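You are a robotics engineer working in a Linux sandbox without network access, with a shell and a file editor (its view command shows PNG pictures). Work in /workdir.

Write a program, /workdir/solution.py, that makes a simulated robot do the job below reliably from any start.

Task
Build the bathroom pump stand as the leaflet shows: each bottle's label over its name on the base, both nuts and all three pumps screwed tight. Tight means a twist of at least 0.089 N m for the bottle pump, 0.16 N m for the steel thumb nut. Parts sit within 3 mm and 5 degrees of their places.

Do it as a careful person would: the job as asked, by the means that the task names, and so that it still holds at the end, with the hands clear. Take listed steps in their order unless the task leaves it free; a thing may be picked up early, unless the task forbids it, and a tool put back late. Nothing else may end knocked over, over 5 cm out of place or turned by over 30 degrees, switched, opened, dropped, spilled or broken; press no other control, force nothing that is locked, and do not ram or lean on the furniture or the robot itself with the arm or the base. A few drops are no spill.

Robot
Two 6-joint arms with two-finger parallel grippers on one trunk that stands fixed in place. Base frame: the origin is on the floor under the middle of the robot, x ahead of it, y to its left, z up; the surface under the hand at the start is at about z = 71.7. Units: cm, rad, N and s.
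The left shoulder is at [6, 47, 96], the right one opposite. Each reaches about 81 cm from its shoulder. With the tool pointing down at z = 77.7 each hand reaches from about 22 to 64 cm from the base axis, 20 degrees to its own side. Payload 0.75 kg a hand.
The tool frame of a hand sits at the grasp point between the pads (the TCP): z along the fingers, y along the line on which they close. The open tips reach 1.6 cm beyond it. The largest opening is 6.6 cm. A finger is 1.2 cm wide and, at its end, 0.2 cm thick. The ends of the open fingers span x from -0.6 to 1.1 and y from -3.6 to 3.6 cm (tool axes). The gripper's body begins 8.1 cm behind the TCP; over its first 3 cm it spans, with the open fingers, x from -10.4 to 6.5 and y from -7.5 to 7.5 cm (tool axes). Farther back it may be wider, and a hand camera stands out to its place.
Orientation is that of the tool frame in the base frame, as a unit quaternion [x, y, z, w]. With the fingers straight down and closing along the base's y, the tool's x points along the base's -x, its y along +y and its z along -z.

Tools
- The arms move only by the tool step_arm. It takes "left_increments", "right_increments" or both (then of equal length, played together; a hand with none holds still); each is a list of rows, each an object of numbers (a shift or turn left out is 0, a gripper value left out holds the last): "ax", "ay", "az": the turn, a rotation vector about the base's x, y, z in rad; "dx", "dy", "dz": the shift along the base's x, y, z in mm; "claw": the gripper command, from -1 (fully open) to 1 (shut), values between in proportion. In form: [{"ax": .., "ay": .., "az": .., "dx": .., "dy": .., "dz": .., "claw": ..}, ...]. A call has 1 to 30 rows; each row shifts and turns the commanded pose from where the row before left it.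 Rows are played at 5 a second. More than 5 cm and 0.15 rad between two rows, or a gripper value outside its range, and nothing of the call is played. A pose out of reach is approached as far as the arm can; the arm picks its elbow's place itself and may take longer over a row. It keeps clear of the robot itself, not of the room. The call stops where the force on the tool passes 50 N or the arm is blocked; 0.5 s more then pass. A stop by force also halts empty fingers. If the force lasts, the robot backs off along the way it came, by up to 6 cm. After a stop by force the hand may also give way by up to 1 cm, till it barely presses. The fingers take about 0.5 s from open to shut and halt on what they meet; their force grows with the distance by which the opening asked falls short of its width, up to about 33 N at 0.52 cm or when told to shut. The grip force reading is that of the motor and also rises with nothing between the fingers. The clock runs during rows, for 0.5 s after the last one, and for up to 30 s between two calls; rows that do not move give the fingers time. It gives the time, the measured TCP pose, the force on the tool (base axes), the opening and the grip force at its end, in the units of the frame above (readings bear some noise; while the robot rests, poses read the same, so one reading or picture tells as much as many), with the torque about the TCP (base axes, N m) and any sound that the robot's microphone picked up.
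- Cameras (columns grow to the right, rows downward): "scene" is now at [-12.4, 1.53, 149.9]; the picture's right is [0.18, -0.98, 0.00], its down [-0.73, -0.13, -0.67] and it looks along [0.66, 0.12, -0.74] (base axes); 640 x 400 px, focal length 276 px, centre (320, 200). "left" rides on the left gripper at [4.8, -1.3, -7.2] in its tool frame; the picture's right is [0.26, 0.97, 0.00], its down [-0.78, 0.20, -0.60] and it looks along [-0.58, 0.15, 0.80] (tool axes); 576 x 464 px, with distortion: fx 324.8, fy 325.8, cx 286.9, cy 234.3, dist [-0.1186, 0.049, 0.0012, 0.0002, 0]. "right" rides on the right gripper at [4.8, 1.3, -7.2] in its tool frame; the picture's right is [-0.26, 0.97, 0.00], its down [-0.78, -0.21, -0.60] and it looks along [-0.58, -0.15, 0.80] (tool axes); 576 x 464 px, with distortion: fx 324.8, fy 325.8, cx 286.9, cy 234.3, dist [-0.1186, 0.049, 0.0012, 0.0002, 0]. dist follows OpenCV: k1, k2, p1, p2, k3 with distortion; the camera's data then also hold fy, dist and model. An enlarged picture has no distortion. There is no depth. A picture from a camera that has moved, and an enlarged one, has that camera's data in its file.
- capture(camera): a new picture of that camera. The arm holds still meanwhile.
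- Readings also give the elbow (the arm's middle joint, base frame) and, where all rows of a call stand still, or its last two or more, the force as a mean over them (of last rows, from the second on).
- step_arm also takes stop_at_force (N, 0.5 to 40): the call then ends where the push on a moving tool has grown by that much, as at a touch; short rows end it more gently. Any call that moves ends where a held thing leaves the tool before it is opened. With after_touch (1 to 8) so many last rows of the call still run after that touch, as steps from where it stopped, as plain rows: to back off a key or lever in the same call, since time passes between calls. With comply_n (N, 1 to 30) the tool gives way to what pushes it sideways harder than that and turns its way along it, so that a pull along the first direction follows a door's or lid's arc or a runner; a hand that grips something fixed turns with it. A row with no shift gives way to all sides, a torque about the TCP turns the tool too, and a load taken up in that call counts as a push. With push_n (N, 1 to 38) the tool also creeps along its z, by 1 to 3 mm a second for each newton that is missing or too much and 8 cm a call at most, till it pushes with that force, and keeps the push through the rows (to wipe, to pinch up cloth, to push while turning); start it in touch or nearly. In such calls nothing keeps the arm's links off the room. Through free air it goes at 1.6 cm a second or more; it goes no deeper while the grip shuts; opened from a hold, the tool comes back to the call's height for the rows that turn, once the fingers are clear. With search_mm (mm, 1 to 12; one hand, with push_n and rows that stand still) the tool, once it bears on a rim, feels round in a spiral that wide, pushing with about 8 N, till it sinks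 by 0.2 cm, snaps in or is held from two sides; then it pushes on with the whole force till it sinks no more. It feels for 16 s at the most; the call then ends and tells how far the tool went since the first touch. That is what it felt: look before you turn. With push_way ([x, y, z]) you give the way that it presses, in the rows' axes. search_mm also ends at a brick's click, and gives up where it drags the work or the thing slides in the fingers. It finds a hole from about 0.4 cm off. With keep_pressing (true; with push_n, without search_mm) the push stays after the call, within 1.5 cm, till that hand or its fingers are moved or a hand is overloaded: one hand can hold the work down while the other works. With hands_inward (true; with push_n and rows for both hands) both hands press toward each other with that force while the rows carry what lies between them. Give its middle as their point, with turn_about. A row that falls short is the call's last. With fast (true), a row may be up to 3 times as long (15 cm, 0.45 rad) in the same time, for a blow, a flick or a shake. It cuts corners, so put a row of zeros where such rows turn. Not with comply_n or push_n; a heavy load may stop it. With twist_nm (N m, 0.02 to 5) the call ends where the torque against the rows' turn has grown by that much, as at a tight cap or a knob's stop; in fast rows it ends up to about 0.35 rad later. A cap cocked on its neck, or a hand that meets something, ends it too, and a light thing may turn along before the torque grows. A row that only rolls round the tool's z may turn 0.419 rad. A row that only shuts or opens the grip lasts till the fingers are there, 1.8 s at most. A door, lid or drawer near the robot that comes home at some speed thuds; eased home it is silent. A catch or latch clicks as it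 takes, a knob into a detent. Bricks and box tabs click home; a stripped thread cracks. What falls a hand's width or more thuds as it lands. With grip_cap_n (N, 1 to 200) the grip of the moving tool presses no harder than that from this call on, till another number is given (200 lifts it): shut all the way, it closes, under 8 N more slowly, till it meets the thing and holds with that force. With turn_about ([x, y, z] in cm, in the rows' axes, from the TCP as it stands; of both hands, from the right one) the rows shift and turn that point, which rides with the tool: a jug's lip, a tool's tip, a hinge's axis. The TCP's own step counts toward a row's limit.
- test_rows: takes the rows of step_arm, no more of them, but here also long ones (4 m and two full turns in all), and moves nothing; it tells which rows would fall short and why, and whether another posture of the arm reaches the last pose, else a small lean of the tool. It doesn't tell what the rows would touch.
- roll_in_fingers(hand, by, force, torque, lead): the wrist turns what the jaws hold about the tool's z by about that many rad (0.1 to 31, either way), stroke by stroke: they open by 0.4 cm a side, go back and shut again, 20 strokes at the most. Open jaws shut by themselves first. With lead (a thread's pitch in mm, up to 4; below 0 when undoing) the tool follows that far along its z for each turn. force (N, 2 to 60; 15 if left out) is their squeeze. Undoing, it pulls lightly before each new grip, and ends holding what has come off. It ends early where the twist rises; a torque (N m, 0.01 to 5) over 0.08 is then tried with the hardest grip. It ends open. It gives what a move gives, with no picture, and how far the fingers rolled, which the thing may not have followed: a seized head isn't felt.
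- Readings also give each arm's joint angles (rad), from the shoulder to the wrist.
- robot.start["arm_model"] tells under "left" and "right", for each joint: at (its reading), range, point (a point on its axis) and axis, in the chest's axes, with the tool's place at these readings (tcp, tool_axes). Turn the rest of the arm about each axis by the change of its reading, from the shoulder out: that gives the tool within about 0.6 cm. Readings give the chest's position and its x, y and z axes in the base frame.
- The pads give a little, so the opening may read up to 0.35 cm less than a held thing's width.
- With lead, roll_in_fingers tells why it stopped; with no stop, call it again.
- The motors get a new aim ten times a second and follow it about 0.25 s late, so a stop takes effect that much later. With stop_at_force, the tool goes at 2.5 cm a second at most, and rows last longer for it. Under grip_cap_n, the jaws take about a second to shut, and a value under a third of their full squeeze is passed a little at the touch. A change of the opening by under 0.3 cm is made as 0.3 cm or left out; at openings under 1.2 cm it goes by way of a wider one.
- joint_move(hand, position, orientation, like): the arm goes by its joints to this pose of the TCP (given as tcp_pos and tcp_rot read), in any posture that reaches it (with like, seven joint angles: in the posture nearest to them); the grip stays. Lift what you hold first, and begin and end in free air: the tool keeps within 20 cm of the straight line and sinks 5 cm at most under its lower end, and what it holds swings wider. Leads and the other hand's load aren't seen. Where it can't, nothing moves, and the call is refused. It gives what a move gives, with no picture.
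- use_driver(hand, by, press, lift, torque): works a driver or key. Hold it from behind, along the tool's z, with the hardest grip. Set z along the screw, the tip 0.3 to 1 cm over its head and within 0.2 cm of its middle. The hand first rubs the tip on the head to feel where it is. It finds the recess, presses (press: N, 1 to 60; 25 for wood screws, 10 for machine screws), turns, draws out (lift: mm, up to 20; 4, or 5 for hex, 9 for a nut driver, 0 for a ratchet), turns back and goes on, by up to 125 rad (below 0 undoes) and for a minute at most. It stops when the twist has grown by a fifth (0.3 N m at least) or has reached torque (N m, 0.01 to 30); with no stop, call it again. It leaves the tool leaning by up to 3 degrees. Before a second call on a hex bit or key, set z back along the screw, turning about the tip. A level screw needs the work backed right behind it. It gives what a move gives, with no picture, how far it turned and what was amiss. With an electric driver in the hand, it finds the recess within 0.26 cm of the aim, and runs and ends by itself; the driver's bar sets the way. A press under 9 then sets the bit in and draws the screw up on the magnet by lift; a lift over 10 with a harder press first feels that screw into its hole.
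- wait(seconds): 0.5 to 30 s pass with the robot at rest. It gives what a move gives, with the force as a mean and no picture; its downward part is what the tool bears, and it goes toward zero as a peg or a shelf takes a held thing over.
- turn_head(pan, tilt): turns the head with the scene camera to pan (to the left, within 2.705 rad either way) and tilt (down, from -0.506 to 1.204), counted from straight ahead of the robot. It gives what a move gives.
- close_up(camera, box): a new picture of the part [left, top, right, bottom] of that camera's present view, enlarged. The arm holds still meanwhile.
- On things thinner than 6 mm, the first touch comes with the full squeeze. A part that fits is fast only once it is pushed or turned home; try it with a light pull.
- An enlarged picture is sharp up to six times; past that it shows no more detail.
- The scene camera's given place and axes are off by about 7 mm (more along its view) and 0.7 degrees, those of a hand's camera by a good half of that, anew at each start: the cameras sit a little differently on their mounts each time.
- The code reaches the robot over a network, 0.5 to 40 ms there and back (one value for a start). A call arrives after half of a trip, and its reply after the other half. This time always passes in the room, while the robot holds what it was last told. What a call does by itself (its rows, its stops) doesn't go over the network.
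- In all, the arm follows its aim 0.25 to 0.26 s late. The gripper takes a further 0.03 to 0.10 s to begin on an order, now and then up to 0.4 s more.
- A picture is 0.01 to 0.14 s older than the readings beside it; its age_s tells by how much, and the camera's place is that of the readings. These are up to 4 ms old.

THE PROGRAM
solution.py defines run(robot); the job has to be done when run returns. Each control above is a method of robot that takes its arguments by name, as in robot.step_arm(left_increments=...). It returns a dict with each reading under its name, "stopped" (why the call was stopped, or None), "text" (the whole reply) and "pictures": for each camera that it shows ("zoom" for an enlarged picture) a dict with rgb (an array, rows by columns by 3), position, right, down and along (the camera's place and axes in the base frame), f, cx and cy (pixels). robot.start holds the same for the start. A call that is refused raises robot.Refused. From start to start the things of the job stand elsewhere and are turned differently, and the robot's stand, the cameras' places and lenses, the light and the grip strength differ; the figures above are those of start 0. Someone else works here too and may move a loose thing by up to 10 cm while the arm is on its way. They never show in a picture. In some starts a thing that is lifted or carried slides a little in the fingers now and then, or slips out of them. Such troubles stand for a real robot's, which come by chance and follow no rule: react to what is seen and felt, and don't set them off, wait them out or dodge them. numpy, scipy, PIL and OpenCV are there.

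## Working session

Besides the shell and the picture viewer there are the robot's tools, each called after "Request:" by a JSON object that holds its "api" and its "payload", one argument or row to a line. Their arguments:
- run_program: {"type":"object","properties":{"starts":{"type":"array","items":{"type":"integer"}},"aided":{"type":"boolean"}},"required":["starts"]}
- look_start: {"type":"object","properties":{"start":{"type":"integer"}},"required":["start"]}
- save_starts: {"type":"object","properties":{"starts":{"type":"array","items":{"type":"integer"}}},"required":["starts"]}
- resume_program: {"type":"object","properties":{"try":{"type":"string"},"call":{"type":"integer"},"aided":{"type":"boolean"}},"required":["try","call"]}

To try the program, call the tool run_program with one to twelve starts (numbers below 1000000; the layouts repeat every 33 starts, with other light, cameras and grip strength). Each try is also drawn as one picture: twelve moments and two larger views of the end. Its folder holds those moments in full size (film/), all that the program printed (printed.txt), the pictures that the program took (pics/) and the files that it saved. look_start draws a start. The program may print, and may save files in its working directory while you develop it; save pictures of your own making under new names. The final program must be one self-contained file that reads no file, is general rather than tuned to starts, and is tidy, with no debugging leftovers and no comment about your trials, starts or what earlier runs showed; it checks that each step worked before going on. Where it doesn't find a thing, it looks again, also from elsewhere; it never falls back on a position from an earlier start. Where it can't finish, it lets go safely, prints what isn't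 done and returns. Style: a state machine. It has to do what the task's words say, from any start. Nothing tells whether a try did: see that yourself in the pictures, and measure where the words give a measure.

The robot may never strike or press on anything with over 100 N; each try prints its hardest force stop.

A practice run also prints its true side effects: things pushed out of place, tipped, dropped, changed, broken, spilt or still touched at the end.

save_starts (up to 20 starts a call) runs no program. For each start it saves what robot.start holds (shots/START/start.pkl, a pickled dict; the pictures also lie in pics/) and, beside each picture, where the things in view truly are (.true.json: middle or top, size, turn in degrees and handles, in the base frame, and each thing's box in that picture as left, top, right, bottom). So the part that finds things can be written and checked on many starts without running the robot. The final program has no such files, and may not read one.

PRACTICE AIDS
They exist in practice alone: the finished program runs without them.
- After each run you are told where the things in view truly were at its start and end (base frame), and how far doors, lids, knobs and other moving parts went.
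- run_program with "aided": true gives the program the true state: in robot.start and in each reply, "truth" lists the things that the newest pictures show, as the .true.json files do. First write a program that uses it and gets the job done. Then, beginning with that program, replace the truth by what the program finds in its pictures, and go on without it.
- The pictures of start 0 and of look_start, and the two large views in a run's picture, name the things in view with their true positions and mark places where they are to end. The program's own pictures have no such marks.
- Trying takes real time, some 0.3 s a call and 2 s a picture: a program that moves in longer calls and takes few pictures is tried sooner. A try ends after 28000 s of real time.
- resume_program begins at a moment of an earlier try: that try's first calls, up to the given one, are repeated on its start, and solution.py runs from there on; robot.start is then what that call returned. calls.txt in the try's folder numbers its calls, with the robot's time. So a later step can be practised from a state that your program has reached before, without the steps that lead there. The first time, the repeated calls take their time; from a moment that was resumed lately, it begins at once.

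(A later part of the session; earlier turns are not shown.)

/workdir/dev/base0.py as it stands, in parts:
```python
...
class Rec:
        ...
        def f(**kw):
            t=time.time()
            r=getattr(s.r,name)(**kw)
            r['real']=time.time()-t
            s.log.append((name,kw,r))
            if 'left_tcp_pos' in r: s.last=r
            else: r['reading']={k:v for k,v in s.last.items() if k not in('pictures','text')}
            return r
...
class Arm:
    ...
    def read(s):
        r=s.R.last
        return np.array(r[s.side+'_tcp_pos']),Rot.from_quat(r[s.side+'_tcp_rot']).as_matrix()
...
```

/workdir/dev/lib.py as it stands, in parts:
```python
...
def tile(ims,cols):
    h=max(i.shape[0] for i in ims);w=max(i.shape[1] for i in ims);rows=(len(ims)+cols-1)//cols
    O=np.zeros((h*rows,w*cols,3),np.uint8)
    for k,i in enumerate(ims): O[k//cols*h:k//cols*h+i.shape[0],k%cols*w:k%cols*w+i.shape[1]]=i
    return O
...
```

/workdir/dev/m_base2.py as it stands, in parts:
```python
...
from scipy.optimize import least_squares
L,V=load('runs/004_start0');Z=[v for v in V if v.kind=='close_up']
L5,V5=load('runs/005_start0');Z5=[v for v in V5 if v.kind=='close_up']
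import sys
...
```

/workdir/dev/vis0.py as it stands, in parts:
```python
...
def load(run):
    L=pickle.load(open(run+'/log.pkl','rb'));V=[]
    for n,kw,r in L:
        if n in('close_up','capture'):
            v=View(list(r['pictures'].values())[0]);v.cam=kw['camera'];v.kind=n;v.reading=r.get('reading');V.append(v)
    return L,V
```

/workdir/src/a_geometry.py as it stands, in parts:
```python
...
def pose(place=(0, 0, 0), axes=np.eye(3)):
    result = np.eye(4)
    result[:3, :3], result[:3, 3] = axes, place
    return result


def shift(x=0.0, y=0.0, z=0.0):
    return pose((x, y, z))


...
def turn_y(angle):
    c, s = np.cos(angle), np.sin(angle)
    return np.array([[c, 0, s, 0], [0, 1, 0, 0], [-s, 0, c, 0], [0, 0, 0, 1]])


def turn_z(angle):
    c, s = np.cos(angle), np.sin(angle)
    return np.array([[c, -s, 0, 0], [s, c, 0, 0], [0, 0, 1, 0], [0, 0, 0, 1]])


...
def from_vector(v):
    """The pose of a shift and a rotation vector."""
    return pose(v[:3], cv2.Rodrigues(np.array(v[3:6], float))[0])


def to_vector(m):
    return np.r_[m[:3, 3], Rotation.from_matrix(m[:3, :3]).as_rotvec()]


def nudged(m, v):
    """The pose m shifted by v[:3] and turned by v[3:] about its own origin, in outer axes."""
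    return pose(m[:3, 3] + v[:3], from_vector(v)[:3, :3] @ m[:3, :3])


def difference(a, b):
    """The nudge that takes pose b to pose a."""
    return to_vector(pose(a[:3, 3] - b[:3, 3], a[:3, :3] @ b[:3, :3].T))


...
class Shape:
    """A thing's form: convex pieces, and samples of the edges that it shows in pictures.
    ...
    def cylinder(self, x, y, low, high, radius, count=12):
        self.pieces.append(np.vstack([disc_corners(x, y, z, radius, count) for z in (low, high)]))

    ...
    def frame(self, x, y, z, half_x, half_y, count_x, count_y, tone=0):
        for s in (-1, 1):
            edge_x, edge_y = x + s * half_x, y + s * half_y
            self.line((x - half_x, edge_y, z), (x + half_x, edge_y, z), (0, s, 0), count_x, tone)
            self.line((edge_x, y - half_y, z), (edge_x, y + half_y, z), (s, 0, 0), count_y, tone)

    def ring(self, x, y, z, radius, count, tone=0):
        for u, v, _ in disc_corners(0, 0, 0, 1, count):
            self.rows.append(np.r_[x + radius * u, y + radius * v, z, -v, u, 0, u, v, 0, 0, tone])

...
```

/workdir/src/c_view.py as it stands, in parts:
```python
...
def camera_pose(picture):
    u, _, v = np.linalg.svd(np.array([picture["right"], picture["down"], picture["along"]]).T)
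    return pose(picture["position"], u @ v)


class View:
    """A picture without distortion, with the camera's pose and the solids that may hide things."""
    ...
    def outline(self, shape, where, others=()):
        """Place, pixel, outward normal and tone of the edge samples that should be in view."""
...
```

View /workdir/v/a.png

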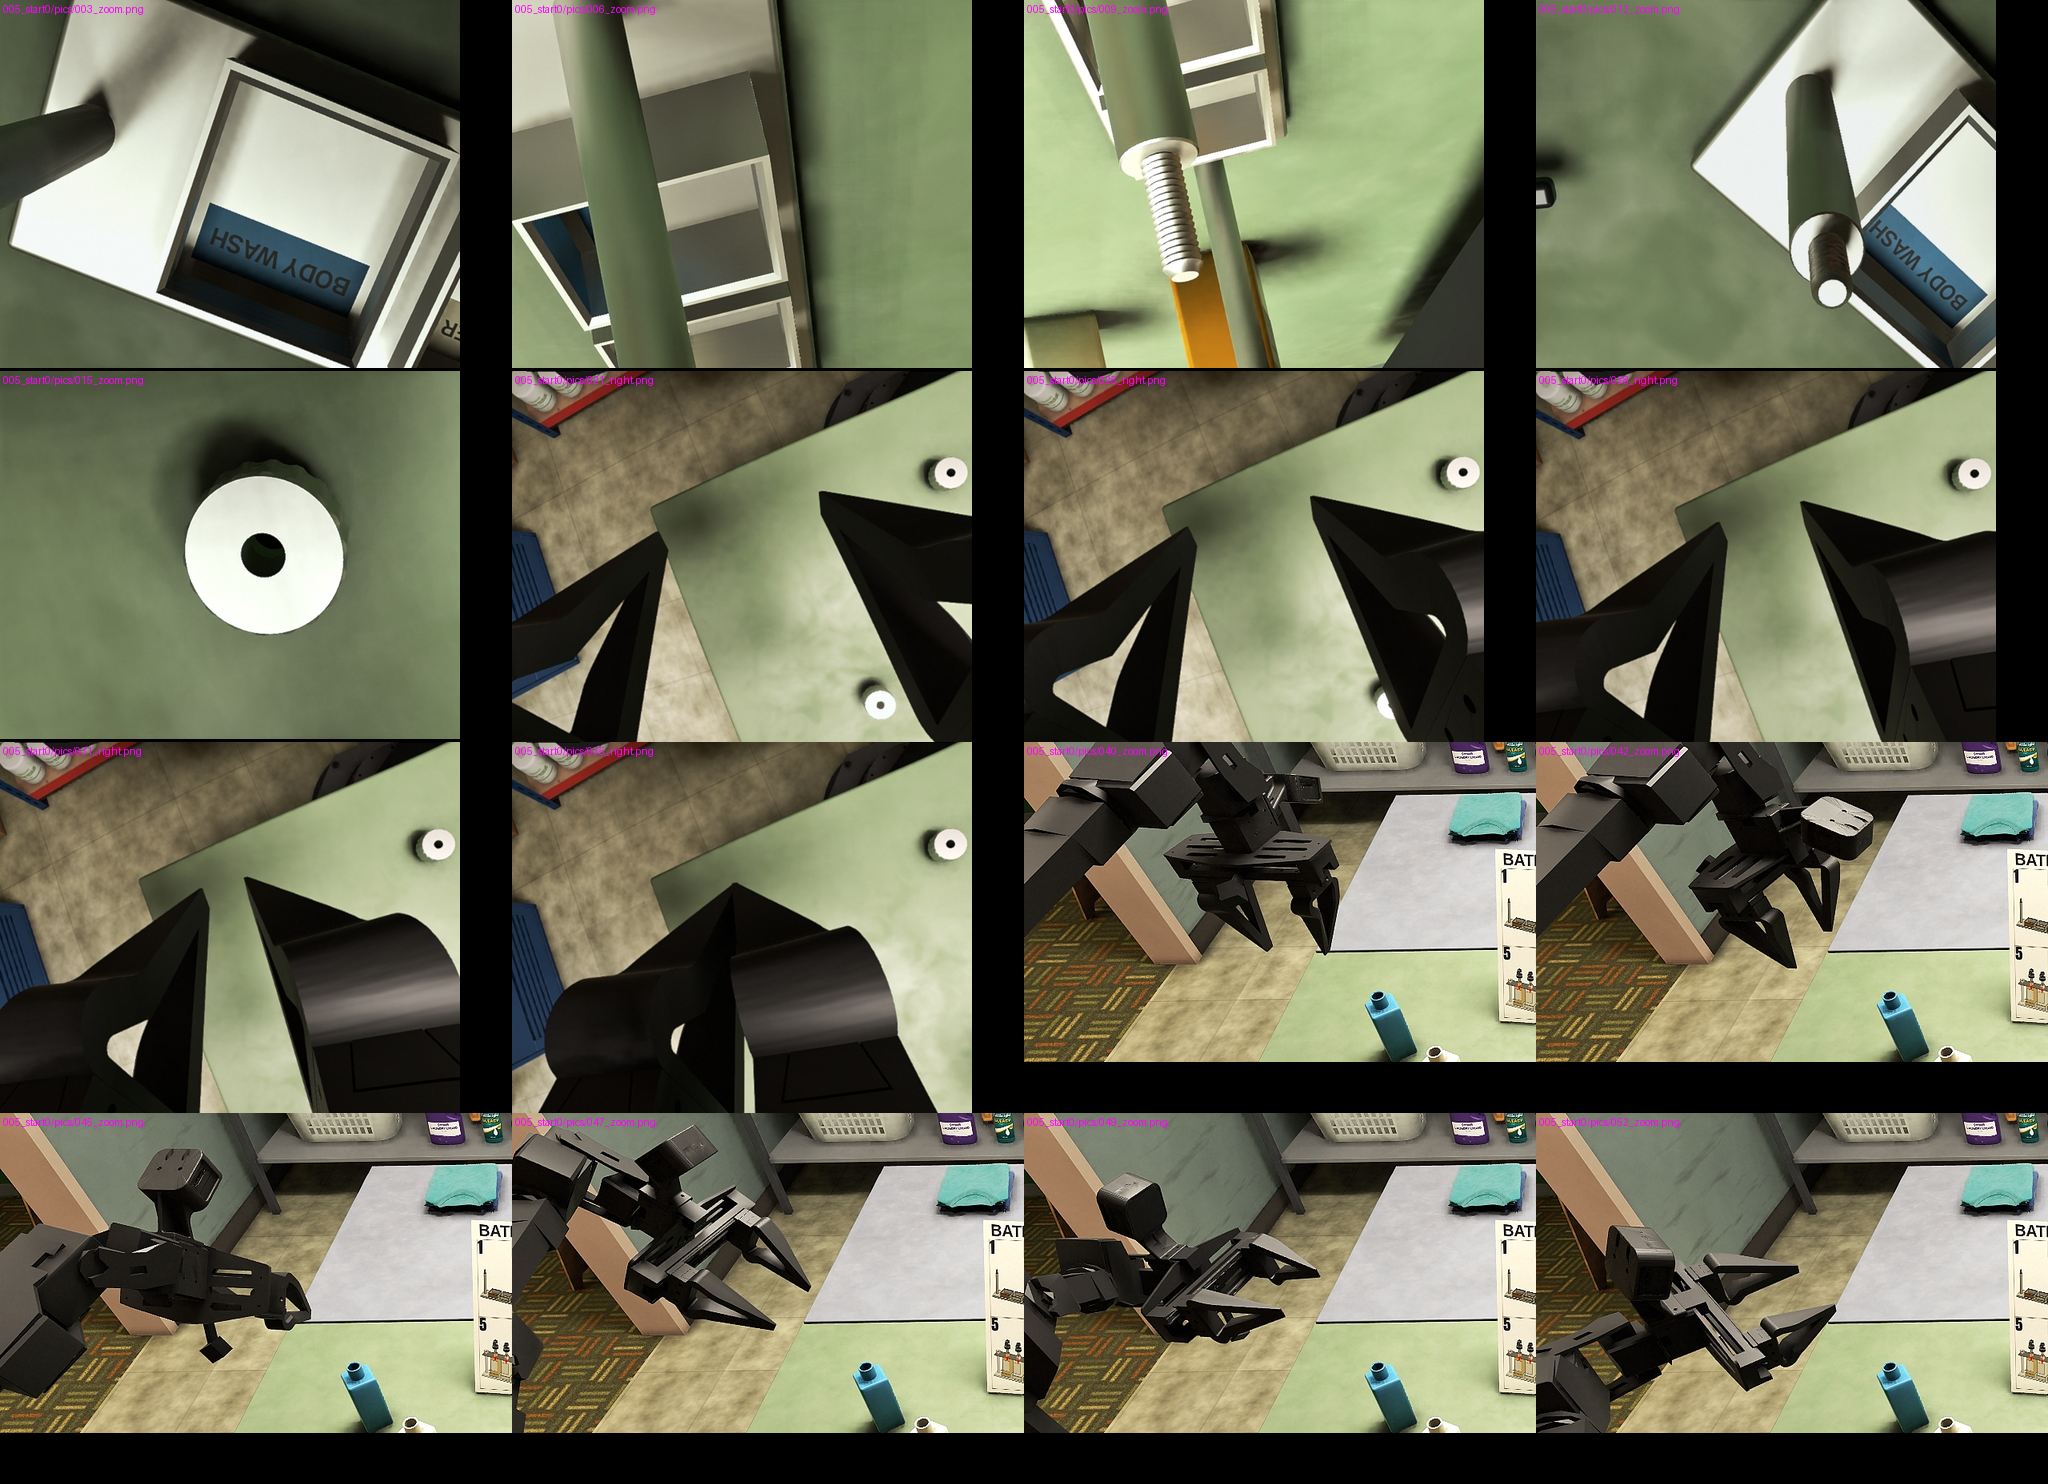

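```bash
cd /workdir && cat > src/b_parts.py <<'E'


# ---------------------------------------------------------------------------------------------
# The things' forms. Each stands on z = 0; the base's front and a bottle's label face -y.
# ---------------------------------------------------------------------------------------------

POCKET_PITCH, POCKET_FLOOR, POCKET_RIM = 6.25, 0.62, 2.65
POST_X, POST_TOP, STUD_TOP = 11.6, 12.0, 13.8


def base_shape(posts=True):
    shape = Shape()
    shape.box((-12.8, -3.35, 0), (12.8, 3.35, POCKET_FLOOR))
    shape.frame(0, 0, POCKET_FLOOR, 12.79, 3.3, 30, 14, 1)
    for x in (-POST_X, POST_X):
        shape.cylinder(x, 0, POCKET_FLOOR, POST_TOP, 0.59, 8)
        shape.cylinder(x, 0, POST_TOP, STUD_TOP, 0.22, 6)
        if posts:
            shape.rod((x, 0, 1.6), (x, 0, POST_TOP), 0.59, 16)
            shape.rod((x, 0, POST_TOP), (x, 0, 13.6), 0.285, 4)
            shape.ring(x, 0, POST_TOP, 0.59, 24, 1)
            shape.ring(x, 0, STUD_TOP, 0.2, 12, 1)
    for x in (-POCKET_PITCH, 0, POCKET_PITCH):
        shape.frame(x, 0, POCKET_RIM, 2.715, 2.715, 8, 8, 1)
        shape.frame(x, 0, POCKET_RIM, 2.51, 2.51, 6, 6, -1)
        shape.frame(x, 0, POCKET_FLOOR, 2.39, 2.39, 4, 4, 1)
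        if x:
            shape.frame(x, 1.675, POCKET_FLOOR + 0.03, 2.1, 0.705, 6, 3, -1)
        for s in (-2.54, 2.54):
            shape.box((x + s - 0.15, -2.69, POCKET_FLOOR), (x + s + 0.15, 2.69, POCKET_RIM - 0.1))
            shape.box((x - 2.69, s - 0.15, POCKET_FLOOR), (x + 2.69, s + 0.15, POCKET_RIM - 0.1))
    return shape


BASE, BASE_FOOT = base_shape(), base_shape(posts=False)
E
cat > src/d_arm.py <<'E'


# ---------------------------------------------------------------------------------------------
# The arms
# ---------------------------------------------------------------------------------------------

UPPER_ARM, FOREARM, HAND_LENGTH = np.array([5.955, 0.0, 30.0]), 30.0, 19.976
JOINT_LOW = np.array([-1.6, -1.3, 0.42, -2.8, 0.25, -2.9])
JOINT_HIGH = np.array([1.9, 1.12, 2.8, 2.8, 2.08, 2.9])
SAG = np.array([0.0, 0.009, 0.012, 0.04, 0.04, 0.0])
FRICTION = np.array([0.004, 0.010, 0.008, 0.003, 0.0015, 0.006])
FLEX = rad([0.0, 0.2, 0.4, 1.0, 1.0, 0.0])
# An arm's errors: six joint offsets, the flex of six joints, and the place of its camera.
ERROR_SPREAD = np.r_[0.025, 0.025, 0.025, 0.05, 0.05, 0.05, 1e-5, 0.003, 0.004, 0.01, 0.01, 1e-5,
                     0.3, 0.3, 0.4, 0.007, 0.007, 0.007]
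FULL_OPENING = 6.6


def weight_on_joints(q):
    """How strongly the arm's own weight turns each joint."""
    pitch = q[1] + q[2]
    s, c = np.sin(pitch), np.cos(pitch)
    elbow = s + 0.2 * (s * np.cos(q[4]) + c * np.cos(q[3]) * np.sin(q[4]))
    return np.array([0, 1.35 * np.sin(q[1] + 0.196) + elbow, elbow, -0.2 * s * np.sin(q[3]) * np.sin(q[4]),
                     0.2 * (c * np.sin(q[4]) + s * np.cos(q[3]) * np.cos(q[4])), 0])


class Kinematics:
    """One arm's geometry, and the errors between its readings and where it truly is."""

    def __init__(self, side, start):
        self.side, self.sign = side, -1 if side == "left" else 1
        self.shoulder = np.array(start["chest position"]) + (6, -47 * self.sign, 0)
        self.mount = inv(self.tool_reading(start)) @ camera_pose(start["pictures"][side])
        self.errors = np.zeros(len(ERROR_SPREAD))

    def tool_reading(self, reply):
        axes = Rotation.from_quat(reply[self.side + "_tcp_rot"]).as_matrix()
        return pose(reply[self.side + "_tcp_pos"], axes)

    def frames(self, q):
        """The poses of shoulder, elbow, wrist and tool."""
        upper = pose(self.shoulder) @ turn_z(self.sign * q[0]) @ turn_y(q[1])
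        elbow = upper @ pose(UPPER_ARM) @ turn_y(q[2])
        wrist = elbow @ shift(z=FOREARM) @ turn_z(self.sign * q[3]) @ turn_y(q[4])
        return upper, elbow, wrist, wrist @ turn_z(self.sign * q[5]) @ shift(z=HAND_LENGTH)

    def forward(self, q):
        return self.frames(q)[3]

    def inverse(self, tool):
        """The joint angles for a tool pose, elbow up and wrist bent forward; None if too far."""
        x, y, z = tool[:3, 3] - HAND_LENGTH * tool[:3, 2] - self.shoulder
        length, bend = norm(UPPER_ARM), np.arctan2(UPPER_ARM[0], UPPER_ARM[2])
        cosine = (x * x + y * y + z * z - length ** 2 - FOREARM ** 2) / (2 * length * FOREARM)
        if abs(cosine) > 1:
            return None
        elbow, waist = np.arccos(cosine), np.arctan2(y, x)
        lean = np.arctan2(np.hypot(x, y), z) - np.arctan2(FOREARM * np.sin(elbow), length + FOREARM * cosine)
        w = (turn_z(waist) @ turn_y(lean + elbow)).T @ tool
        return np.array([self.sign * waist, lean - bend, elbow + bend, self.sign * np.arctan2(w[1, 2], w[0, 2]),
                         np.arccos(np.clip(w[2, 2], -1, 1)), self.sign * np.arctan2(w[2, 1], -w[2, 0])])

    def offsets(self, q, errors=None):
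        errors = self.errors if errors is None else errors
        return errors[:6] + (FLEX + errors[6:12]) * weight_on_joints(q)

    def true_joints(self, reading, errors=None):
        return reading + self.offsets(reading, errors)

    def reading_for(self, q):
        return q - self.offsets(q - self.errors[:6])

    def camera_mount(self, errors=None):
        return self.mount @ from_vector((self.errors if errors is None else errors)[12:])

    def camera(self, reading, errors=None):
        return self.forward(self.true_joints(reading, errors)) @ self.camera_mount(errors)

    def allows(self, q):
        reading = q - self.errors[:6]
        return (reading > JOINT_LOW).all() and (reading < JOINT_HIGH).all()

    def solve(self, tool):
        """The true joint angles for a tool pose within the joints' ranges, or None."""
        q = self.inverse(tool)
        return q if q is not None and self.allows(q) else None


class Calibration:
    """Finds the errors of both arms, and the base's pose, from hand-camera sights of the base."""

    BASE_SPREAD = np.array([1.5, 1.5, 1.5, 0.03])
    SIGHT_FLOOR = np.diag(np.square([0.03, 0.03, 0.03, 0.0015, 0.0015, 0.0015]))

    def __init__(self, arms, base):
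        self.arms, self.first_base, self.base = list(arms), base, base
        self.sights, self.state = [], np.zeros(4 + 2 * len(ERROR_SPREAD))

    def sight(self, arm, reading, view, fit):
        """A fit as the base's pose in the camera, with the matrix that weighs its error."""
        axes = np.kron(np.eye(2), fit.pose[:3, :3])
        covariance = 4 * np.linalg.inv(axes.T @ fit.information @ axes + 0.1 * np.eye(6)) + self.SIGHT_FLOOR
        weight = np.linalg.cholesky(np.linalg.inv(covariance)).T
        return arm, reading, inv(view.camera) @ fit.pose, weight

    def _unpack(self, state):
        x, y, z, yaw = state[:4] * self.BASE_SPREAD
        errors = state[4:].reshape(2, -1) * ERROR_SPREAD
        return nudged(self.first_base, np.array([x, y, z, 0, 0, yaw])), dict(zip(self.arms, errors))

    def misfits(self, state):
        base, errors = self._unpack(state)
        return np.array([weight @ to_vector(inv(arm.camera(reading, errors[arm]) @ seen) @ base)
                         for arm, reading, seen, weight in self.sights])

    def update(self):
        def residuals(state):
            misfits = self.misfits(state)
            return np.r_[(misfits / (1 + (misfits ** 2).sum(1, keepdims=True) / 16) ** 0.4).ravel(), state]

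        self.state = least_squares(residuals, self.state, method="lm", xtol=1e-4, ftol=1e-4).x
        self.base, errors = self._unpack(self.state)
        for arm in self.arms:
            arm.errors = errors[arm]
E
cat > dev/t_cal.py <<'E'
exec(open('/workdir/dev/lib.py').read())
def zooms(run,K):
    L=pickle.load(open(run+'/log.pkl','rb'));V=[]
    for i,(n,kw,r) in enumerate(L):
        if n=='close_up':
            pc=r['pictures']['zoom'];v=View(pc,camera_pose(pc));v.cam=kw['camera'];v.i=i;v.nominal=v.camera;v.rd=r['reading']
            if v.cam!='scene': v.q=K[v.cam].inverse(v.camera@inv(K[v.cam].mount))
            V.append(v)
    return L,V
def calib(s,n=22):
    run=f'runs/006_start{s}';out,B,st=pickle.load(open(run+'/cal.pkl','rb'));K={a:Kinematics(a,st) for a in('left','right')}
    L,V=zooms(run,K);V=V[1:];C=Calibration(K.values(),B);F=[]
    for v,o in zip(V,out):
        M=v.camera@o['M'];f=Fit(BASE,M,[v],[1,1,1,.1,.1,.1],(3,2,2));F.append(f)
    for side in K:
        C.sights+=[C.sight(K[v.cam],v.q,v,f) for v,f in zip(V,F) if v.cam==side][:n]
    t=time.time();C.update();t=time.time()-t
    return K,C,V,F,B,t
if __name__=='__main__':
  for s in(0,9,13):
    K,C,V,F,B,t=calib(s);print(s,'time',t,'q',np.round([f.quality for f in F],2))
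    print(' base',difference(C.base,B),'misfit rms',np.sqrt((C.misfits(C.state)**2).mean()))
    for k in K.values(): print(' ',k.side,'off',np.degrees(k.errors[:6]),'flex',np.degrees(FLEX+k.errors[6:12]),'eye',k.errors[12:15],np.degrees(k.errors[15:]))
    K2,C2,*_=calib(s,7)
    for side in K:
        E=[]
        for x in(-11.6,0,11.6):
            for yaw in(0,1.5,3,4.5):
                M=B@shift(x,0,14)@turn_z(yaw)@turn_y(PI);q=K[side].solve(M)
                if q is None: continue
                r=K[side].reading_for(q);E.append(difference(inv(C2.base)@K2[side].forward(K2[side].true_joints(r)),inv(C.base)@M))
        if E: print('  7 views vs 22',side,np.abs(E).max(0))
    if s==0:
        sc=C.base@inv(F[0].pose)@V[0].camera
        pickle.dump(({a:(k.errors,k.mount) for a,k in K.items()},C.base,inv(V[0].camera)@sc),open('dev/cal0.pkl','wb'))
E
export OMP_NUM_THREADS=1; python3 dev/t_cal.py
```

```text
0 time 2.411802053451538 q [0.84 0.8  0.78 0.78 0.7  0.66 0.84 0.77 0.66 0.81 0.9  0.85 0.78 0.8  0.84 0.84 0.69 0.81 0.8  0.81 0.85 0.85 0.83 0.83 0.8  0.91 0.82 0.82 0.63 0.8  0.84 0.72 0.88 0.8  0.74 0.86 0.83 0.79 0.85 0.83 0.85 0.81 0.8
 0.84 0.84]
 base [-0.894 -0.06   0.006  0.     0.     0.001] misfit rms 1.4426591065552061
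  left off [-1.007 -0.508  0.309  3.058  1.946  0.853] flex [ 0.     0.161  0.285  0.639 -0.001  0.   ] eye [-0.356  0.069 -0.121] [-0.224 -0.024  0.029]
  right off [ 0.832 -0.421  0.216 -1.797  1.985 -0.474] flex [0.    0.131 0.168 1.414 0.612 0.   ] eye [ 0.025 -0.122 -0.959] [-0.29   0.153  0.097]
  7 views vs 22 left [0.018 0.033 0.092 0.001 0.001 0.002]
  7 views vs 22 right [0.042 0.031 0.041 0.    0.001 0.   ]Traceback (most recent call last):
  File "/workdir/dev/t_cal.py", line 21, in <module>
    K,C,V,F,B,t=calib(s);print(s,'time',t,'q',np.round([f.quality for f in F],2))
                ~~~~~^^^
  File "/workdir/dev/t_cal.py", line 17, in calib
    t=time.time();C.update();t=time.time()-t
                  ~~~~~~~~^^
  File "/workdir/src/d_arm.py", line 122, in update
    self.state = least_squares(residuals, self.state, method="lm", xtol=1e-4, ftol=1e-4).x
                 ~~~~~~~~~~~~~^^^^^^^^^^^^^^^^^^^^^^^^^^^^^^^^^^^^^^^^^^^^^^^^^^^^^^^^^^
    return func(*args, **kwargs)
    vector_fun = VectorFunction(
        fun_wrapped,
    ...<6 lines>...
        workers=workers
    )
    self._update_fun()
    ~~~~~~~~~~~~~~~~^^
    self.f = self.fun_wrapped(xp_copy(self.x))
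             ~~~~~~~~~~~~~~~~^^^^^^^^^^^^^^^^^
    return np.atleast_1d(self.fun(x))
                         ~~~~~~~~^^^
    return self.f(x, *self.args, **self.kwargs)
           ~~~~~~^^^^^^^^^^^^^^^^^^^^^^^^^^^^^^
  File "/workdir/src/d_arm.py", line 119, in residuals
    misfits = self.misfits(state)
  File "/workdir/src/d_arm.py", line 114, in misfits
    return np.array([weight @ to_vector(inv(arm.camera(reading, errors[arm]) @ seen) @ base)
                                            ~~~~~~~~~~^^^^^^^^^^^^^^^^^^^^^^
  File "/workdir/src/d_arm.py", line 78, in camera
    return self.forward(self.true_joints(reading, errors)) @ self.camera_mount(errors)
                        ~~~~~~~~~~~~~~~~^^^^^^^^^^^^^^^^^
  File "/workdir/src/d_arm.py", line 69, in true_joints
    return reading + self.offsets(reading, errors)
                     ~~~~~~~~~~~~^^^^^^^^^^^^^^^^^
  File "/workdir/src/d_arm.py", line 66, in offsets
    return errors[:6] + (FLEX + errors[6:12]) * weight_on_joints(q)
                                                ~~~~~~~~~~~~~~~~^^^
  File "/workdir/src/d_arm.py", line 21, in weight_on_joints
    pitch = q[1] + q[2]
            ~^^^
TypeError: 'NoneType' object is not subscriptable
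```

```bash
cd /workdir && cat > /tmp/t.py <<'E'
exec(open('/workdir/dev/lib.py').read())
for s in (0,9,13):
    L=pickle.load(open(f'runs/006_start{s}/log.pkl','rb'));st=L[0][2];print(st['chest position'],st['chest axes'])
    for side in('left','right'):
        K=Kinematics(side,st);E=[];Q=[];T=[]
        for n,kw,r in L:
            if r.get('side')==side:
                q=np.array(r[side+'_joint angles'])[[0,1,3,4,5,6]];E.append(difference(K.tool_reading(r),K.forward(q)));Q.append(q);T.append(K.tool_reading(r))
        E=np.array(E);print(s,side,E.mean(0)*[1,1,1,57,57,57],E.std(0)*[1,1,1,57,57,57])
        D=[]
        for i,(n,kw,r) in enumerate(L):
            if n=='close_up' and kw['camera']==side:
                D.append(difference(camera_pose(r['pictures']['zoom'])@inv(K.mount),K.tool_reading(r['reading'])))
        D=np.array(D);print('    pic vs reading',D.mean(0)*[1,1,1,57,57,57],D.std(0)*[1,1,1,57,57,57])
E
python3 /tmp/t.py
```

```text
[-0.02, -0.01, 96.02] [[1.0, 0.0001, 0.0], [-0.0001, 1.0, 0.0], [0.0, 0.0, 1.0]]
0 left [ 0.022  0.009 -0.018 -0.018 -0.007  0.037] [0.027 0.025 0.032 0.076 0.062 0.071]
    pic vs reading [ 0.025 -0.005 -0.003  0.03  -0.061  0.076] [0.022 0.024 0.017 0.104 0.111 0.084]
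0 right [ 0.019  0.017 -0.016  0.006  0.017 -0.026] [0.029 0.023 0.034 0.075 0.065 0.067]
    pic vs reading [ 0.022  0.008  0.011  0.036 -0.191  0.041] [0.035 0.032 0.02  0.097 0.104 0.073]
[-0.01, 0.01, 95.99] [[1.0, 0.0, 0.0], [0.0, 1.0, 0.0], [0.0, 0.0, 1.0]]
9 left [ 0.009 -0.004  0.011  0.008  0.001  0.048] [0.022 0.025 0.035 0.072 0.066 0.063]
    pic vs reading [0.004 0.007 0.008 0.021 0.017 0.017] [0.014 0.016 0.02  0.098 0.08  0.057]
9 right [ 0.006 -0.012  0.007  0.012  0.025 -0.025] [0.025 0.022 0.039 0.081 0.062 0.064]
    pic vs reading [-0.005  0.008  0.009  0.046 -0.048  0.017] [0.019 0.013 0.02  0.055 0.058 0.065]
[-0.0, 0.02, 95.98] [[1.0, -0.0002, 0.0], [0.0002, 1.0, 0.0], [0.0, 0.0, 1.0]]
13 left [ 0.002 -0.018  0.019 -0.009  0.002  0.039] [0.03  0.023 0.029 0.061 0.065 0.069]
    pic vs reading [ 0.013 -0.001 -0.017  0.061 -0.07   0.027] [0.017 0.019 0.019 0.088 0.079 0.068]
13 right [ 0.005 -0.018  0.029  0.012 -0.014 -0.043] [0.027 0.02  0.038 0.074 0.066 0.072]
    pic vs reading [ 0.006 -0.003  0.002  0.016 -0.093  0.092] [0.032 0.024 0.023 0.061 0.055 0.065]
```

```bash
cd /workdir && python3 - <<'E'
import re
s=open('src/d_arm.py').read()
s=s.replace('''np.array(start["chest position"]) + (6''','''np.round(start["chest position"], 1) + (6''')
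s=s.replace('''    def inverse(self, tool):''','''    def jacobian(self, q):
        """The tool's nudge for a turn of each joint."""
        upper, elbow, wrist, tool = self.frames(q)
        axes = np.array([self.sign * UP, upper[:3, 1], elbow[:3, 1], self.sign * elbow[:3, 2], wrist[:3, 1],
                         self.sign * wrist[:3, 2]])
        places = np.array([m[:3, 3] for m in (upper, upper, elbow, wrist, wrist, wrist)])
        return np.c_[np.cross(axes, tool[:3, 3] - places), axes].T

    def joint_reading(self, reply):
        """The joint angles that agree best with all readings of a reply."""
        q = np.delete(reply[self.side + "_joint angles"], 2)
        trust = np.array([0.05, 0.05, 0.05, 0.6, 0.6, 0.6])
        slope = trust[:, None] * self.jacobian(q)
        gap = trust * difference(self.tool_reading(reply), self.forward(q))
        return q + np.linalg.solve(slope.T @ slope + np.eye(6), slope.T @ gap)

    def inverse(self, tool):''')
open('src/d_arm.py','w').write(s)
s=open('dev/t_cal.py').read()
s=s.replace("v.q=K[v.cam].inverse(v.camera@inv(K[v.cam].mount))","v.q=K[v.cam].joint_reading(v.rd)")
open('dev/t_cal.py','w').write(s)
E
cat > /tmp/t.py <<'E'
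__name__='x';exec(open('/workdir/dev/t_cal.py').read())
for s in (0,9,13):
    K,C,V,F,B,t=calib(s);L=pickle.load(open(f'runs/006_start{s}/log.pkl','rb'))
    print(s,'base',difference(C.base,B),'rms',np.sqrt((C.misfits(C.state)**2).mean(0)))
    S=C.sights;dirs=[]
    for side in K:
        for v in V:
            if v.cam==side:
                prev=[r for n,kw,r in L[:v.i] if r.get('side')==side]
                dirs.append(np.sign(prev[-1]['qc']-prev[-2]['qc']))
    def run(name,use,fixbase=False):
        sig=np.r_[[1.5,1.5,1.5,.03] if not fixbase else [.04,.04,.04,.01],np.tile(np.r_[ERROR_SPREAD,np.ones(6)*.005*('dir' in use)+1e-9,np.ones(6)*.005*('sgn' in use)+1e-9,.01*('f' in use)+1e-9,np.ones(3)*.5*('sh' in use)+1e-9,np.ones(2)*.01*('tilt' in use)+1e-9,np.ones(6)*.02*('gain' in use)+1e-9],2)]
        act=np.flatnonzero(sig>1e-8)
        def mis(y):
            x=np.zeros(len(sig));x[act]=y*sig[act];Bx=nudged(B,np.r_[x[:3],0,0,x[3]]);P=x[4:].reshape(2,-1);R=[]
            for (arm,q,seen,W),d in zip(S,dirs):
                p=P[int(arm.side=='right')];tau=weight_on_joints(q)
                qt=arm.true_joints(q,p[:18])+p[18:24]*d+p[24:30]*np.tanh(tau/.02)+p[36:42]*q
                cam=pose(arm.shoulder)@from_vector(np.r_[p[31:36],0])@pose(-arm.shoulder)@arm.forward(qt)@arm.camera_mount(p[:18]);se=seen.copy();se[2,3]*=1+p[30]
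                e=to_vector(inv(cam@se)@Bx);R.append(np.r_[W@e,e])
            return np.array(R),x
        def res(y):
            m=mis(y)[0][:,:6];return np.r_[(m/(1+(m**2).sum(1,keepdims=True)/16)**.4).ravel(),y]
        f=least_squares(res,np.zeros(len(act)),method='lm',xtol=1e-3,ftol=1e-3);R,x=mis(f.x);P=x[4:].reshape(2,-1)
        print('  ',name,'cost',round(f.cost,1),'base',x[:3],'med abs',np.median(abs(R[:,6:]),0)*[1,1,1,57,57,57])
        for p in P: print('       off',np.degrees(p[:6]).round(1),'flex',np.degrees(FLEX+p[6:12]).round(2)[1:5],'eye',p[12:15].round(2),*[(k,(p[a:b]*m).round(2)) for k,a,b,m in(('dir',18,24,57),('sgn',24,30,57),('f',30,31,100),('sh',31,34,1),('tilt',34,36,57),('gain',36,42,100)) if k in use])
    run('plain',[]);run('fixed',[],True);run('dir',['dir']);run('dir+sgn',['dir','sgn']);run('dir+f',['dir','f']);run('dir+gain',['dir','gain']);run('dir+sh',['dir','sh','tilt'])
E
OMP_NUM_THREADS=1 python3 /tmp/t.py
```

```text
0 base [-0.877 -0.035 -0.001  0.     0.     0.002] rms [1.274 2.847 0.763 0.797 0.552 0.562]
   plain cost 83.4 base [-0.877 -0.035 -0.001] med abs [0.032 0.023 0.04  0.096 0.094 0.053]
       off [-1.1 -0.6  0.3  3.   1.9  0.9] flex [ 0.2   0.25  0.53 -0.2 ] eye [-0.37  0.07 -0.11]
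       off [ 0.8 -0.3  0.2 -1.8  2.  -0.7] flex [0.09 0.06 0.86 0.72] eye [ 0.02 -0.16 -0.94]
   fixed cost 154.2 base [-0.233 -0.007 -0.088] med abs [0.027 0.029 0.048 0.259 0.171 0.095]
       off [-1.7 -0.  -0.1  2.9  1.9  0.2] flex [ 0.01  0.31 -0.52  0.26] eye [-0.35  0.13  0.05]
       off [ 0.2  0.4 -0.3 -1.9  2.  -1.1] flex [-0.12  0.11  0.23  0.76] eye [ 0.02 -0.22 -0.85]
   dir cost 78.5 base [-0.881 -0.034  0.012] med abs [0.03  0.024 0.043 0.099 0.089 0.049]
       off [-1.1 -0.6  0.3  3.   2.   0.9] flex [ 0.21  0.25  0.53 -0.25] eye [-0.37  0.07 -0.1 ] ('dir', array([0.01, 0.  , 0.01, 0.01, 0.  , 0.02]))
       off [ 0.8 -0.4  0.2 -1.8  2.  -0.7] flex [0.12 0.06 1.11 0.62] eye [ 0.02 -0.15 -0.94] ('dir', array([-0.  , -0.04, -0.  ,  0.02,  0.01,  0.03]))
   dir+sgn cost 71.1 base [-0.902 -0.059  0.088] med abs [0.025 0.023 0.045 0.089 0.075 0.058]
       off [-1.  -0.5  0.2  3.   1.9  1. ] flex [0.15 0.36 0.47 0.88] eye [-0.38  0.11 -0.19] ('dir', array([ 0.  ,  0.  ,  0.01,  0.01, -0.  ,  0.02])) ('sgn', array([ 0.  , -0.02,  0.01, -0.05, -0.11,  0.  ]))
       off [ 0.8 -0.4  0.2 -1.8  2.  -0.7] flex [0.13 0.06 0.98 0.61] eye [ 0.02 -0.13 -0.98] ('dir', array([-0.  , -0.04, -0.01,  0.02,  0.01,  0.04])) ('sgn', array([ 0.  , -0.02,  0.01,  0.  , -0.01,  0.  ]))
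   dir+f cost 74.9 base [-0.881 -0.033  0.015] med abs [0.03  0.023 0.035 0.095 0.082 0.053]
       off [-1.1 -0.6  0.4  3.   1.9  1. ] flex [ 0.22  0.25  0.5  -0.26] eye [-0.37  0.07  0.08] ('dir', array([0.01, 0.  , 0.02, 0.01, 0.  , 0.02])) ('f', array([-0.44]))
       off [ 0.8 -0.3  0.2 -1.8  2.  -0.7] flex [0.12 0.06 1.04 0.6 ] eye [ 0.03 -0.14 -0.41] ('dir', array([ 0.  , -0.04,  0.  ,  0.02,  0.01,  0.03])) ('f', array([-1.24]))
   dir+gain cost 69.2 base [-0.968 -0.055  0.046] med abs [0.025 0.023 0.032 0.084 0.076 0.038]
       off [-1.2 -0.7  0.1  3.   1.6  1. ] flex [0.22 0.31 0.99 0.24] eye [-0.38  0.07 -0.06] ('dir', array([-0.01,  0.02,  0.01, -0.01, -0.01,  0.02])) ('gain', array([ 0.39,  0.18,  0.27,  0.4 ,  0.48, -0.04]))
       off [ 0.7 -0.6 -0.1 -1.8  1.7 -0.6] flex [0.1  0.19 0.99 1.  ] eye [ 0.03 -0.17 -0.88] ('dir', array([ 0.  , -0.03, -0.  ,  0.03, -0.  ,  0.04])) ('gain', array([ 0.26,  0.47,  0.36, -0.  ,  0.42, -0.  ]))
   dir+sh cost 66.5 base [-0.804 -0.107 -0.076] med abs [0.031 0.023 0.04  0.059 0.06  0.05 ]
       off [-0.8  0.1  0.1  3.   1.9  1.2] flex [0.12 0.31 1.13 0.06] eye [-0.36  0.01 -0.04] ('dir', array([ 0.01, -0.  ,  0.01,  0.01,  0.01,  0.01])) ('sh', array([0.16, 0.14, 0.02])) ('tilt', array([-0.26, -0.32]))
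       off [ 0.6 -0.1  0.  -1.9  2.  -0.8] flex [0.06 0.08 1.01 0.85] eye [ 0.02 -0.19 -0.86] ('dir', array([-0.  , -0.03,  0.  ,  0.02,  0.01,  0.04])) ('sh', array([-0.07, -0.13, -0.01])) ('tilt', array([0.11, 0.18]))
9 base [-0.839  0.389 -0.202  0.     0.    -0.007] rms [3.849 4.625 1.509 0.662 1.11  0.628]
   plain cost 117.8 base [-0.839  0.389 -0.203] med abs [0.031 0.024 0.035 0.083 0.122 0.083]
       off [ 1.3  0.4 -0.2 -4.5  2.1  0.3] flex [-0.04  0.36  1.    0.85] eye [-0.18 -0.35 -1.03]
       off [ 0.2  0.4 -0.5  0.3  1.7  0.9] flex [-0.13  0.29  0.6   0.63] eye [ 0.14 -0.14 -0.14]
   fixed cost 193.8 base [-0.186  0.039 -0.089] med abs [0.04  0.029 0.034 0.17  0.152 0.09 ]
       off [ 1.1  1.6 -1.2 -4.6  2.3 -0.3] flex [-0.49  0.26 -0.71  0.89] eye [-0.23 -0.36 -0.76]
       off [-0.4  0.3 -0.6  0.3  1.7  0.6] flex [-0.13  0.28  0.35  0.6 ] eye [ 0.14 -0.16 -0.18]
   dir cost 111.5 base [-0.806  0.403 -0.229] med abs [0.022 0.022 0.031 0.082 0.107 0.06 ]
       off [ 1.3  0.4 -0.2 -4.5  2.1  0.3] flex [-0.04  0.35  1.1   0.98] eye [-0.18 -0.36 -1.01] ('dir', array([ 0.02, -0.01,  0.  ,  0.  , -0.  , -0.02]))
       off [ 0.2  0.4 -0.6  0.3  1.6  0.8] flex [-0.11  0.36  0.43  0.67] eye [ 0.14 -0.15 -0.14] ('dir', array([-0.01,  0.01,  0.  , -0.02, -0.02, -0.04]))
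   dir+sgn cost 111.1 base [-0.82   0.406 -0.215] med abs [0.023 0.022 0.029 0.078 0.105 0.062]
       off [ 1.3  0.3 -0.2 -4.5  2.1  0.3] flex [-0.04  0.35  1.01  1.05] eye [-0.18 -0.36 -1.01] ('dir', array([ 0.01, -0.01,  0.  ,  0.  , -0.  , -0.03])) ('sgn', array([ 0.  ,  0.01, -0.01,  0.01, -0.01,  0.  ]))
       off [ 0.2  0.4 -0.6  0.3  1.6  0.8] flex [-0.11  0.37  0.56  0.7 ] eye [ 0.13 -0.14 -0.15] ('dir', array([-0.  ,  0.01,  0.  , -0.02, -0.02, -0.04])) ('sgn', array([ 0.  ,  0.02, -0.02, -0.02, -0.01,  0.  ]))
   dir+f cost 110.2 base [-0.812  0.408 -0.223] med abs [0.026 0.021 0.024 0.086 0.108 0.06 ]
       off [ 1.3  0.3 -0.2 -4.5  2.1  0.3] flex [-0.03  0.35  1.12  0.95] eye [-0.18 -0.36 -0.72] ('dir', array([ 0.02, -0.01,  0.01,  0.  , -0.  , -0.03])) ('f', array([-0.69]))
       off [ 0.2  0.4 -0.6  0.3  1.6  0.8] flex [-0.11  0.36  0.42  0.64] eye [ 0.13 -0.15  0.03] ('dir', array([-0.  ,  0.01,  0.  , -0.02, -0.03, -0.04])) ('f', array([-0.4]))
   dir+gain cost 101.4 base [-0.717  0.441 -0.259] med abs [0.02  0.015 0.03  0.08  0.104 0.059]
       off [ 1.2  0.2 -0.7 -4.5  1.9  0.2] flex [0.16 0.4  1.12 1.34] eye [-0.18 -0.36 -0.99] ('dir', array([ 0.01, -0.02,  0.  ,  0.  ,  0.  , -0.05])) ('gain', array([ 0.01, -0.09,  0.38,  0.03,  0.34,  0.04]))
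       off [ 0.1  0.1 -1.2  0.3  1.5  0.8] flex [0.12 0.33 0.99 0.73] eye [ 0.14 -0.19 -0.06] ('dir', array([-0.01, -0.  , -0.01, -0.02, -0.02, -0.01])) ('gain', array([ 0.2 ,  0.14,  0.61,  0.35,  0.3 , -0.02]))
   dir+sh cost 99.7 base [-0.69   0.42  -0.063] med abs [0.022 0.02  0.039 0.04  0.061 0.059]
       off [ 1.1  0.2 -0.1 -4.5  2.1  0.3] flex [0.02 0.35 1.34 0.89] eye [-0.18 -0.32 -1.09] ('dir', array([ 0.02, -0.02, -0.  ,  0.  ,  0.  , -0.02])) ('sh', array([-0.02, -0.22,  0.09])) ('tilt', array([ 0.02, -0.12]))
       off [ 0.1  0.4 -0.4  0.3  1.6  0.4] flex [-0.01  0.34  0.87  0.61] eye [ 0.12 -0.1  -0.28] ('dir', array([-0.01,  0.  , -0.01, -0.03, -0.02, -0.05])) ('sh', array([ 0.1 ,  0.18, -0.08])) ('tilt', array([0.45, 0.  ]))
13 base [ 0.278 -0.087  0.012  0.     0.    -0.003] rms [0.784 0.863 0.625 1.002 0.552 0.387]
   plain cost 59.8 base [ 0.278 -0.087  0.012] med abs [0.02  0.013 0.022 0.128 0.043 0.04 ]
       off [-0.1  0.3 -0.7  0.4 -0.5 -2.8] flex [0.06 0.29 0.52 0.37] eye [ 0.22 -0.02 -0.22]
       off [-0.9 -0.1 -0.4  1.6  0.2 -0.2] flex [0.1  0.37 0.59 0.26] eye [-0.    0.41 -0.13]
   fixed cost 70.2 base [ 0.101 -0.042  0.028] med abs [0.022 0.017 0.023 0.136 0.053 0.035]
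       off [ 0.  -0.2 -0.4  0.4 -0.5 -2.6] flex [0.21 0.28 0.97 0.48] eye [ 0.2  -0.02 -0.25]
       off [-0.7 -0.2 -0.3  1.6  0.2 -0.1] flex [0.14 0.33 0.73 0.26] eye [ 0.    0.41 -0.14]
   dir cost 55.3 base [ 0.239 -0.092  0.038] med abs [0.018 0.011 0.018 0.128 0.04  0.039]
       off [-0.1  0.2 -0.6  0.4 -0.5 -2.7] flex [0.06 0.3  0.57 0.45] eye [ 0.22 -0.02 -0.22] ('dir', array([ 0.02, -0.01, -0.  ,  0.01,  0.02, -0.03]))
       off [-0.9 -0.2 -0.4  1.6  0.2 -0.1] flex [0.13 0.42 0.64 0.16] eye [-0.    0.41 -0.12] ('dir', array([ 0.01, -0.02, -0.  ,  0.  ,  0.  , -0.01]))
   dir+sgn cost 52.3 base [ 0.235 -0.091  0.07 ] med abs [0.016 0.013 0.018 0.124 0.049 0.039]
       off [-0.1  0.2 -0.7  0.4 -0.5 -2.7] flex [0.05 0.35 0.73 0.68] eye [ 0.22 -0.01 -0.24] ('dir', array([ 0.02, -0.01, -0.01,  0.01,  0.01, -0.03])) ('sgn', array([ 0.  ,  0.01, -0.03, -0.03, -0.02,  0.  ]))
       off [-0.9 -0.2 -0.5  1.6  0.2 -0.2] flex [0.12 0.49 0.53 0.83] eye [ 0.    0.42 -0.15] ('dir', array([ 0.02, -0.01, -0.  ,  0.01,  0.01, -0.01])) ('sgn', array([ 0.  , -0.01, -0.02, -0.01, -0.07,  0.  ]))
   dir+f cost 55.0 base [ 0.242 -0.09   0.038] med abs [0.018 0.012 0.017 0.127 0.043 0.038]
       off [-0.1  0.2 -0.6  0.4 -0.5 -2.7] flex [0.06 0.3  0.57 0.44] eye [ 0.22 -0.02 -0.17] ('dir', array([ 0.02, -0.01, -0.  ,  0.01,  0.02, -0.03])) ('f', array([-0.13]))
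       off [-0.9 -0.2 -0.4  1.6  0.2 -0.1] flex [0.13 0.4  0.61 0.18] eye [-0.    0.41 -0.01] ('dir', array([ 0.01, -0.02, -0.  ,  0.01,  0.  , -0.01])) ('f', array([-0.3]))
   dir+gain cost 52.1 base [ 0.286 -0.091  0.069] med abs [0.017 0.011 0.021 0.117 0.04  0.041]
       off [ 0.   0.3 -0.8  0.4 -0.7 -2.8] flex [0.1  0.35 0.91 0.7 ] eye [ 0.22  0.02 -0.3 ] ('dir', array([ 0.02, -0.01,  0.  ,  0.01,  0.02, -0.02])) ('gain', array([-0.24, -0.11,  0.03,  0.18,  0.2 , -0.04]))
       off [-0.9 -0.4 -0.6  1.6  0.1 -0.2] flex [0.29 0.35 0.96 0.19] eye [-0.    0.43 -0.15] ('dir', array([ 0.01, -0.02, -0.  ,  0.  ,  0.  , -0.  ])) ('gain', array([ 0.01, -0.17,  0.2 ,  0.24,  0.18, -0.01]))
   dir+sh cost 41.5 base [ 0.102 -0.049  0.04 ] med abs [0.02  0.012 0.017 0.039 0.043 0.037]
       off [ 0.1  0.5 -0.6  0.4 -0.5 -2.5] flex [0.04 0.26 0.86 0.55] eye [ 0.22 -0.01 -0.24] ('dir', array([ 0.01, -0.01, -0.01,  0.  ,  0.02, -0.03])) ('sh', array([-0.06,  0.12, -0.03])) ('tilt', array([-0.12, -0.35]))
       off [-0.6  0.3 -0.5  1.6  0.2  0.1] flex [0.11 0.41 1.27 0.43] eye [ 0.01  0.39 -0.11] ('dir', array([ 0.01, -0.02, -0.01, -0.01,  0.  , -0.01])) ('sh', array([ 0.05, -0.12,  0.03])) ('tilt', array([ 0.28, -0.32]))
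```

```bash
cd /workdir && cat > /tmp/t.py <<'E'
__name__='x';exec(open('/workdir/dev/t_cal.py').read())
K,C,V,F,B,t=calib(0);ims=[]
for run in('runs/004_start0','runs/005_start0'):
    L,V=zooms(run,K)
    for v in V:
        if v.cam=='scene': continue
        v.camera=K[v.cam].camera(v.q)
        f=Fit(BASE,C.base,[v],[1,1,1,.1,.1,.1],(8,6,4,3,2))
        if f.count>60:
            P=v.outline(BASE,f.pose)[0];c=P.mean(0);d=put(C.base,put(inv(f.pose),c))
            print(run[5:8],v.i,v.cam,'dist',round(norm(c-v.eye),1),'n',f.count,'q',round(f.quality,2),'err in cam',(c-d)@v.camera[:3,:3],np.degrees(difference(f.pose,C.base)[3:]))
E
OMP_NUM_THREADS=1 python3 /tmp/t.py
```

```text
004 13 left dist 35.7 n 449 q 0.79 err in cam [ 0.028 -0.001 -0.022] [0.042 0.145 0.008]
004 17 left dist 34.8 n 375 q 0.83 err in cam [-0.002  0.067 -0.019] [-0.083  0.284  0.051]
004 21 left dist 33.6 n 400 q 0.51 err in cam [-0.205  0.179 -0.305] [-2.032 -0.706  0.841]
004 25 left dist 37.0 n 387 q 0.85 err in cam [ 0.058  0.067 -0.024] [0.006 0.179 0.06 ]
004 29 left dist 37.8 n 338 q 0.81 err in cam [ 0.101  0.028 -0.06 ] [-0.008  0.004  0.134]
004 33 left dist 38.0 n 324 q 0.82 err in cam [ 0.099 -0.017 -0.01 ] [ 0.082 -0.115  0.003]
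004 37 left dist 36.8 n 277 q 0.8 err in cam [ 0.077  0.025 -0.058] [ 0.203 -0.112  0.025]
004 41 left dist 36.3 n 80 q 0.86 err in cam [ 0.025  0.081 -0.194] [ 0.234  0.834 -0.104]
004 45 left dist 31.0 n 214 q 0.21 err in cam [ 0.042  0.034 -0.049] [ 0.526 -0.711 -0.998]
004 49 left dist 37.6 n 117 q 0.75 err in cam [ 0.008 -0.013 -0.156] [ 0.404 -0.574  0.084]
004 53 left dist 35.7 n 250 q 0.82 err in cam [-0.013 -0.021 -0.087] [-0.021  0.171  0.104]
004 57 left dist 38.8 n 170 q 0.83 err in cam [-0.018 -0.08  -0.027] [-0.047  0.269 -0.004]
004 70 left dist 39.7 n 226 q 0.9 err in cam [ 0.078 -0.061  0.097] [-0.168  0.422  0.304]
004 75 left dist 41.9 n 236 q 0.79 err in cam [ 0.151 -0.017  0.034] [-0.098  0.267  0.098]
004 79 left dist 40.4 n 233 q 0.78 err in cam [ 0.158  0.075 -0.021] [0.031 0.32  0.137]
004 88 right dist 34.0 n 67 q 0.49 err in cam [-0.231  0.224 -0.53 ] [ 0.219 -0.352 -0.568]
004 109 right dist 35.8 n 387 q 0.88 err in cam [-0.003  0.02  -0.06 ] [-0.061 -0.018 -0.017]
004 113 right dist 35.6 n 455 q 0.72 err in cam [ 0.086  0.14  -0.028] [-0.07  -0.133  0.102]
004 117 right dist 36.1 n 361 q 0.82 err in cam [-0.034  0.092 -0.074] [-0.131 -0.171  0.085]
004 121 right dist 35.6 n 384 q 0.77 err in cam [ 0.045  0.072 -0.193] [-0.142  0.039 -0.031]
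004 125 right dist 36.0 n 383 q 0.56 err in cam [-0.057  0.171 -0.054] [-0.485 -0.46  -0.023]
004 129 right dist 34.7 n 378 q 0.74 err in cam [ 0.01  -0.007 -0.051] [-0.096 -0.016  0.083]
005 3 right dist 22.8 n 140 q 0.52 err in cam [ 0.049  0.048 -0.054] [ 0.115 -0.015 -0.069]
005 5 right dist 23.7 n 130 q 0.55 err in cam [-0.013  0.066 -0.058] [0.802 0.044 0.012]
005 8 right dist 29.3 n 171 q 0.62 err in cam [ 0.016  0.027 -0.084] [-0.12   0.051 -0.001]
005 10 right dist 21.6 n 136 q 0.6 err in cam [ 0.047  0.142 -0.326] [-0.055 -0.026 -0.236]
```

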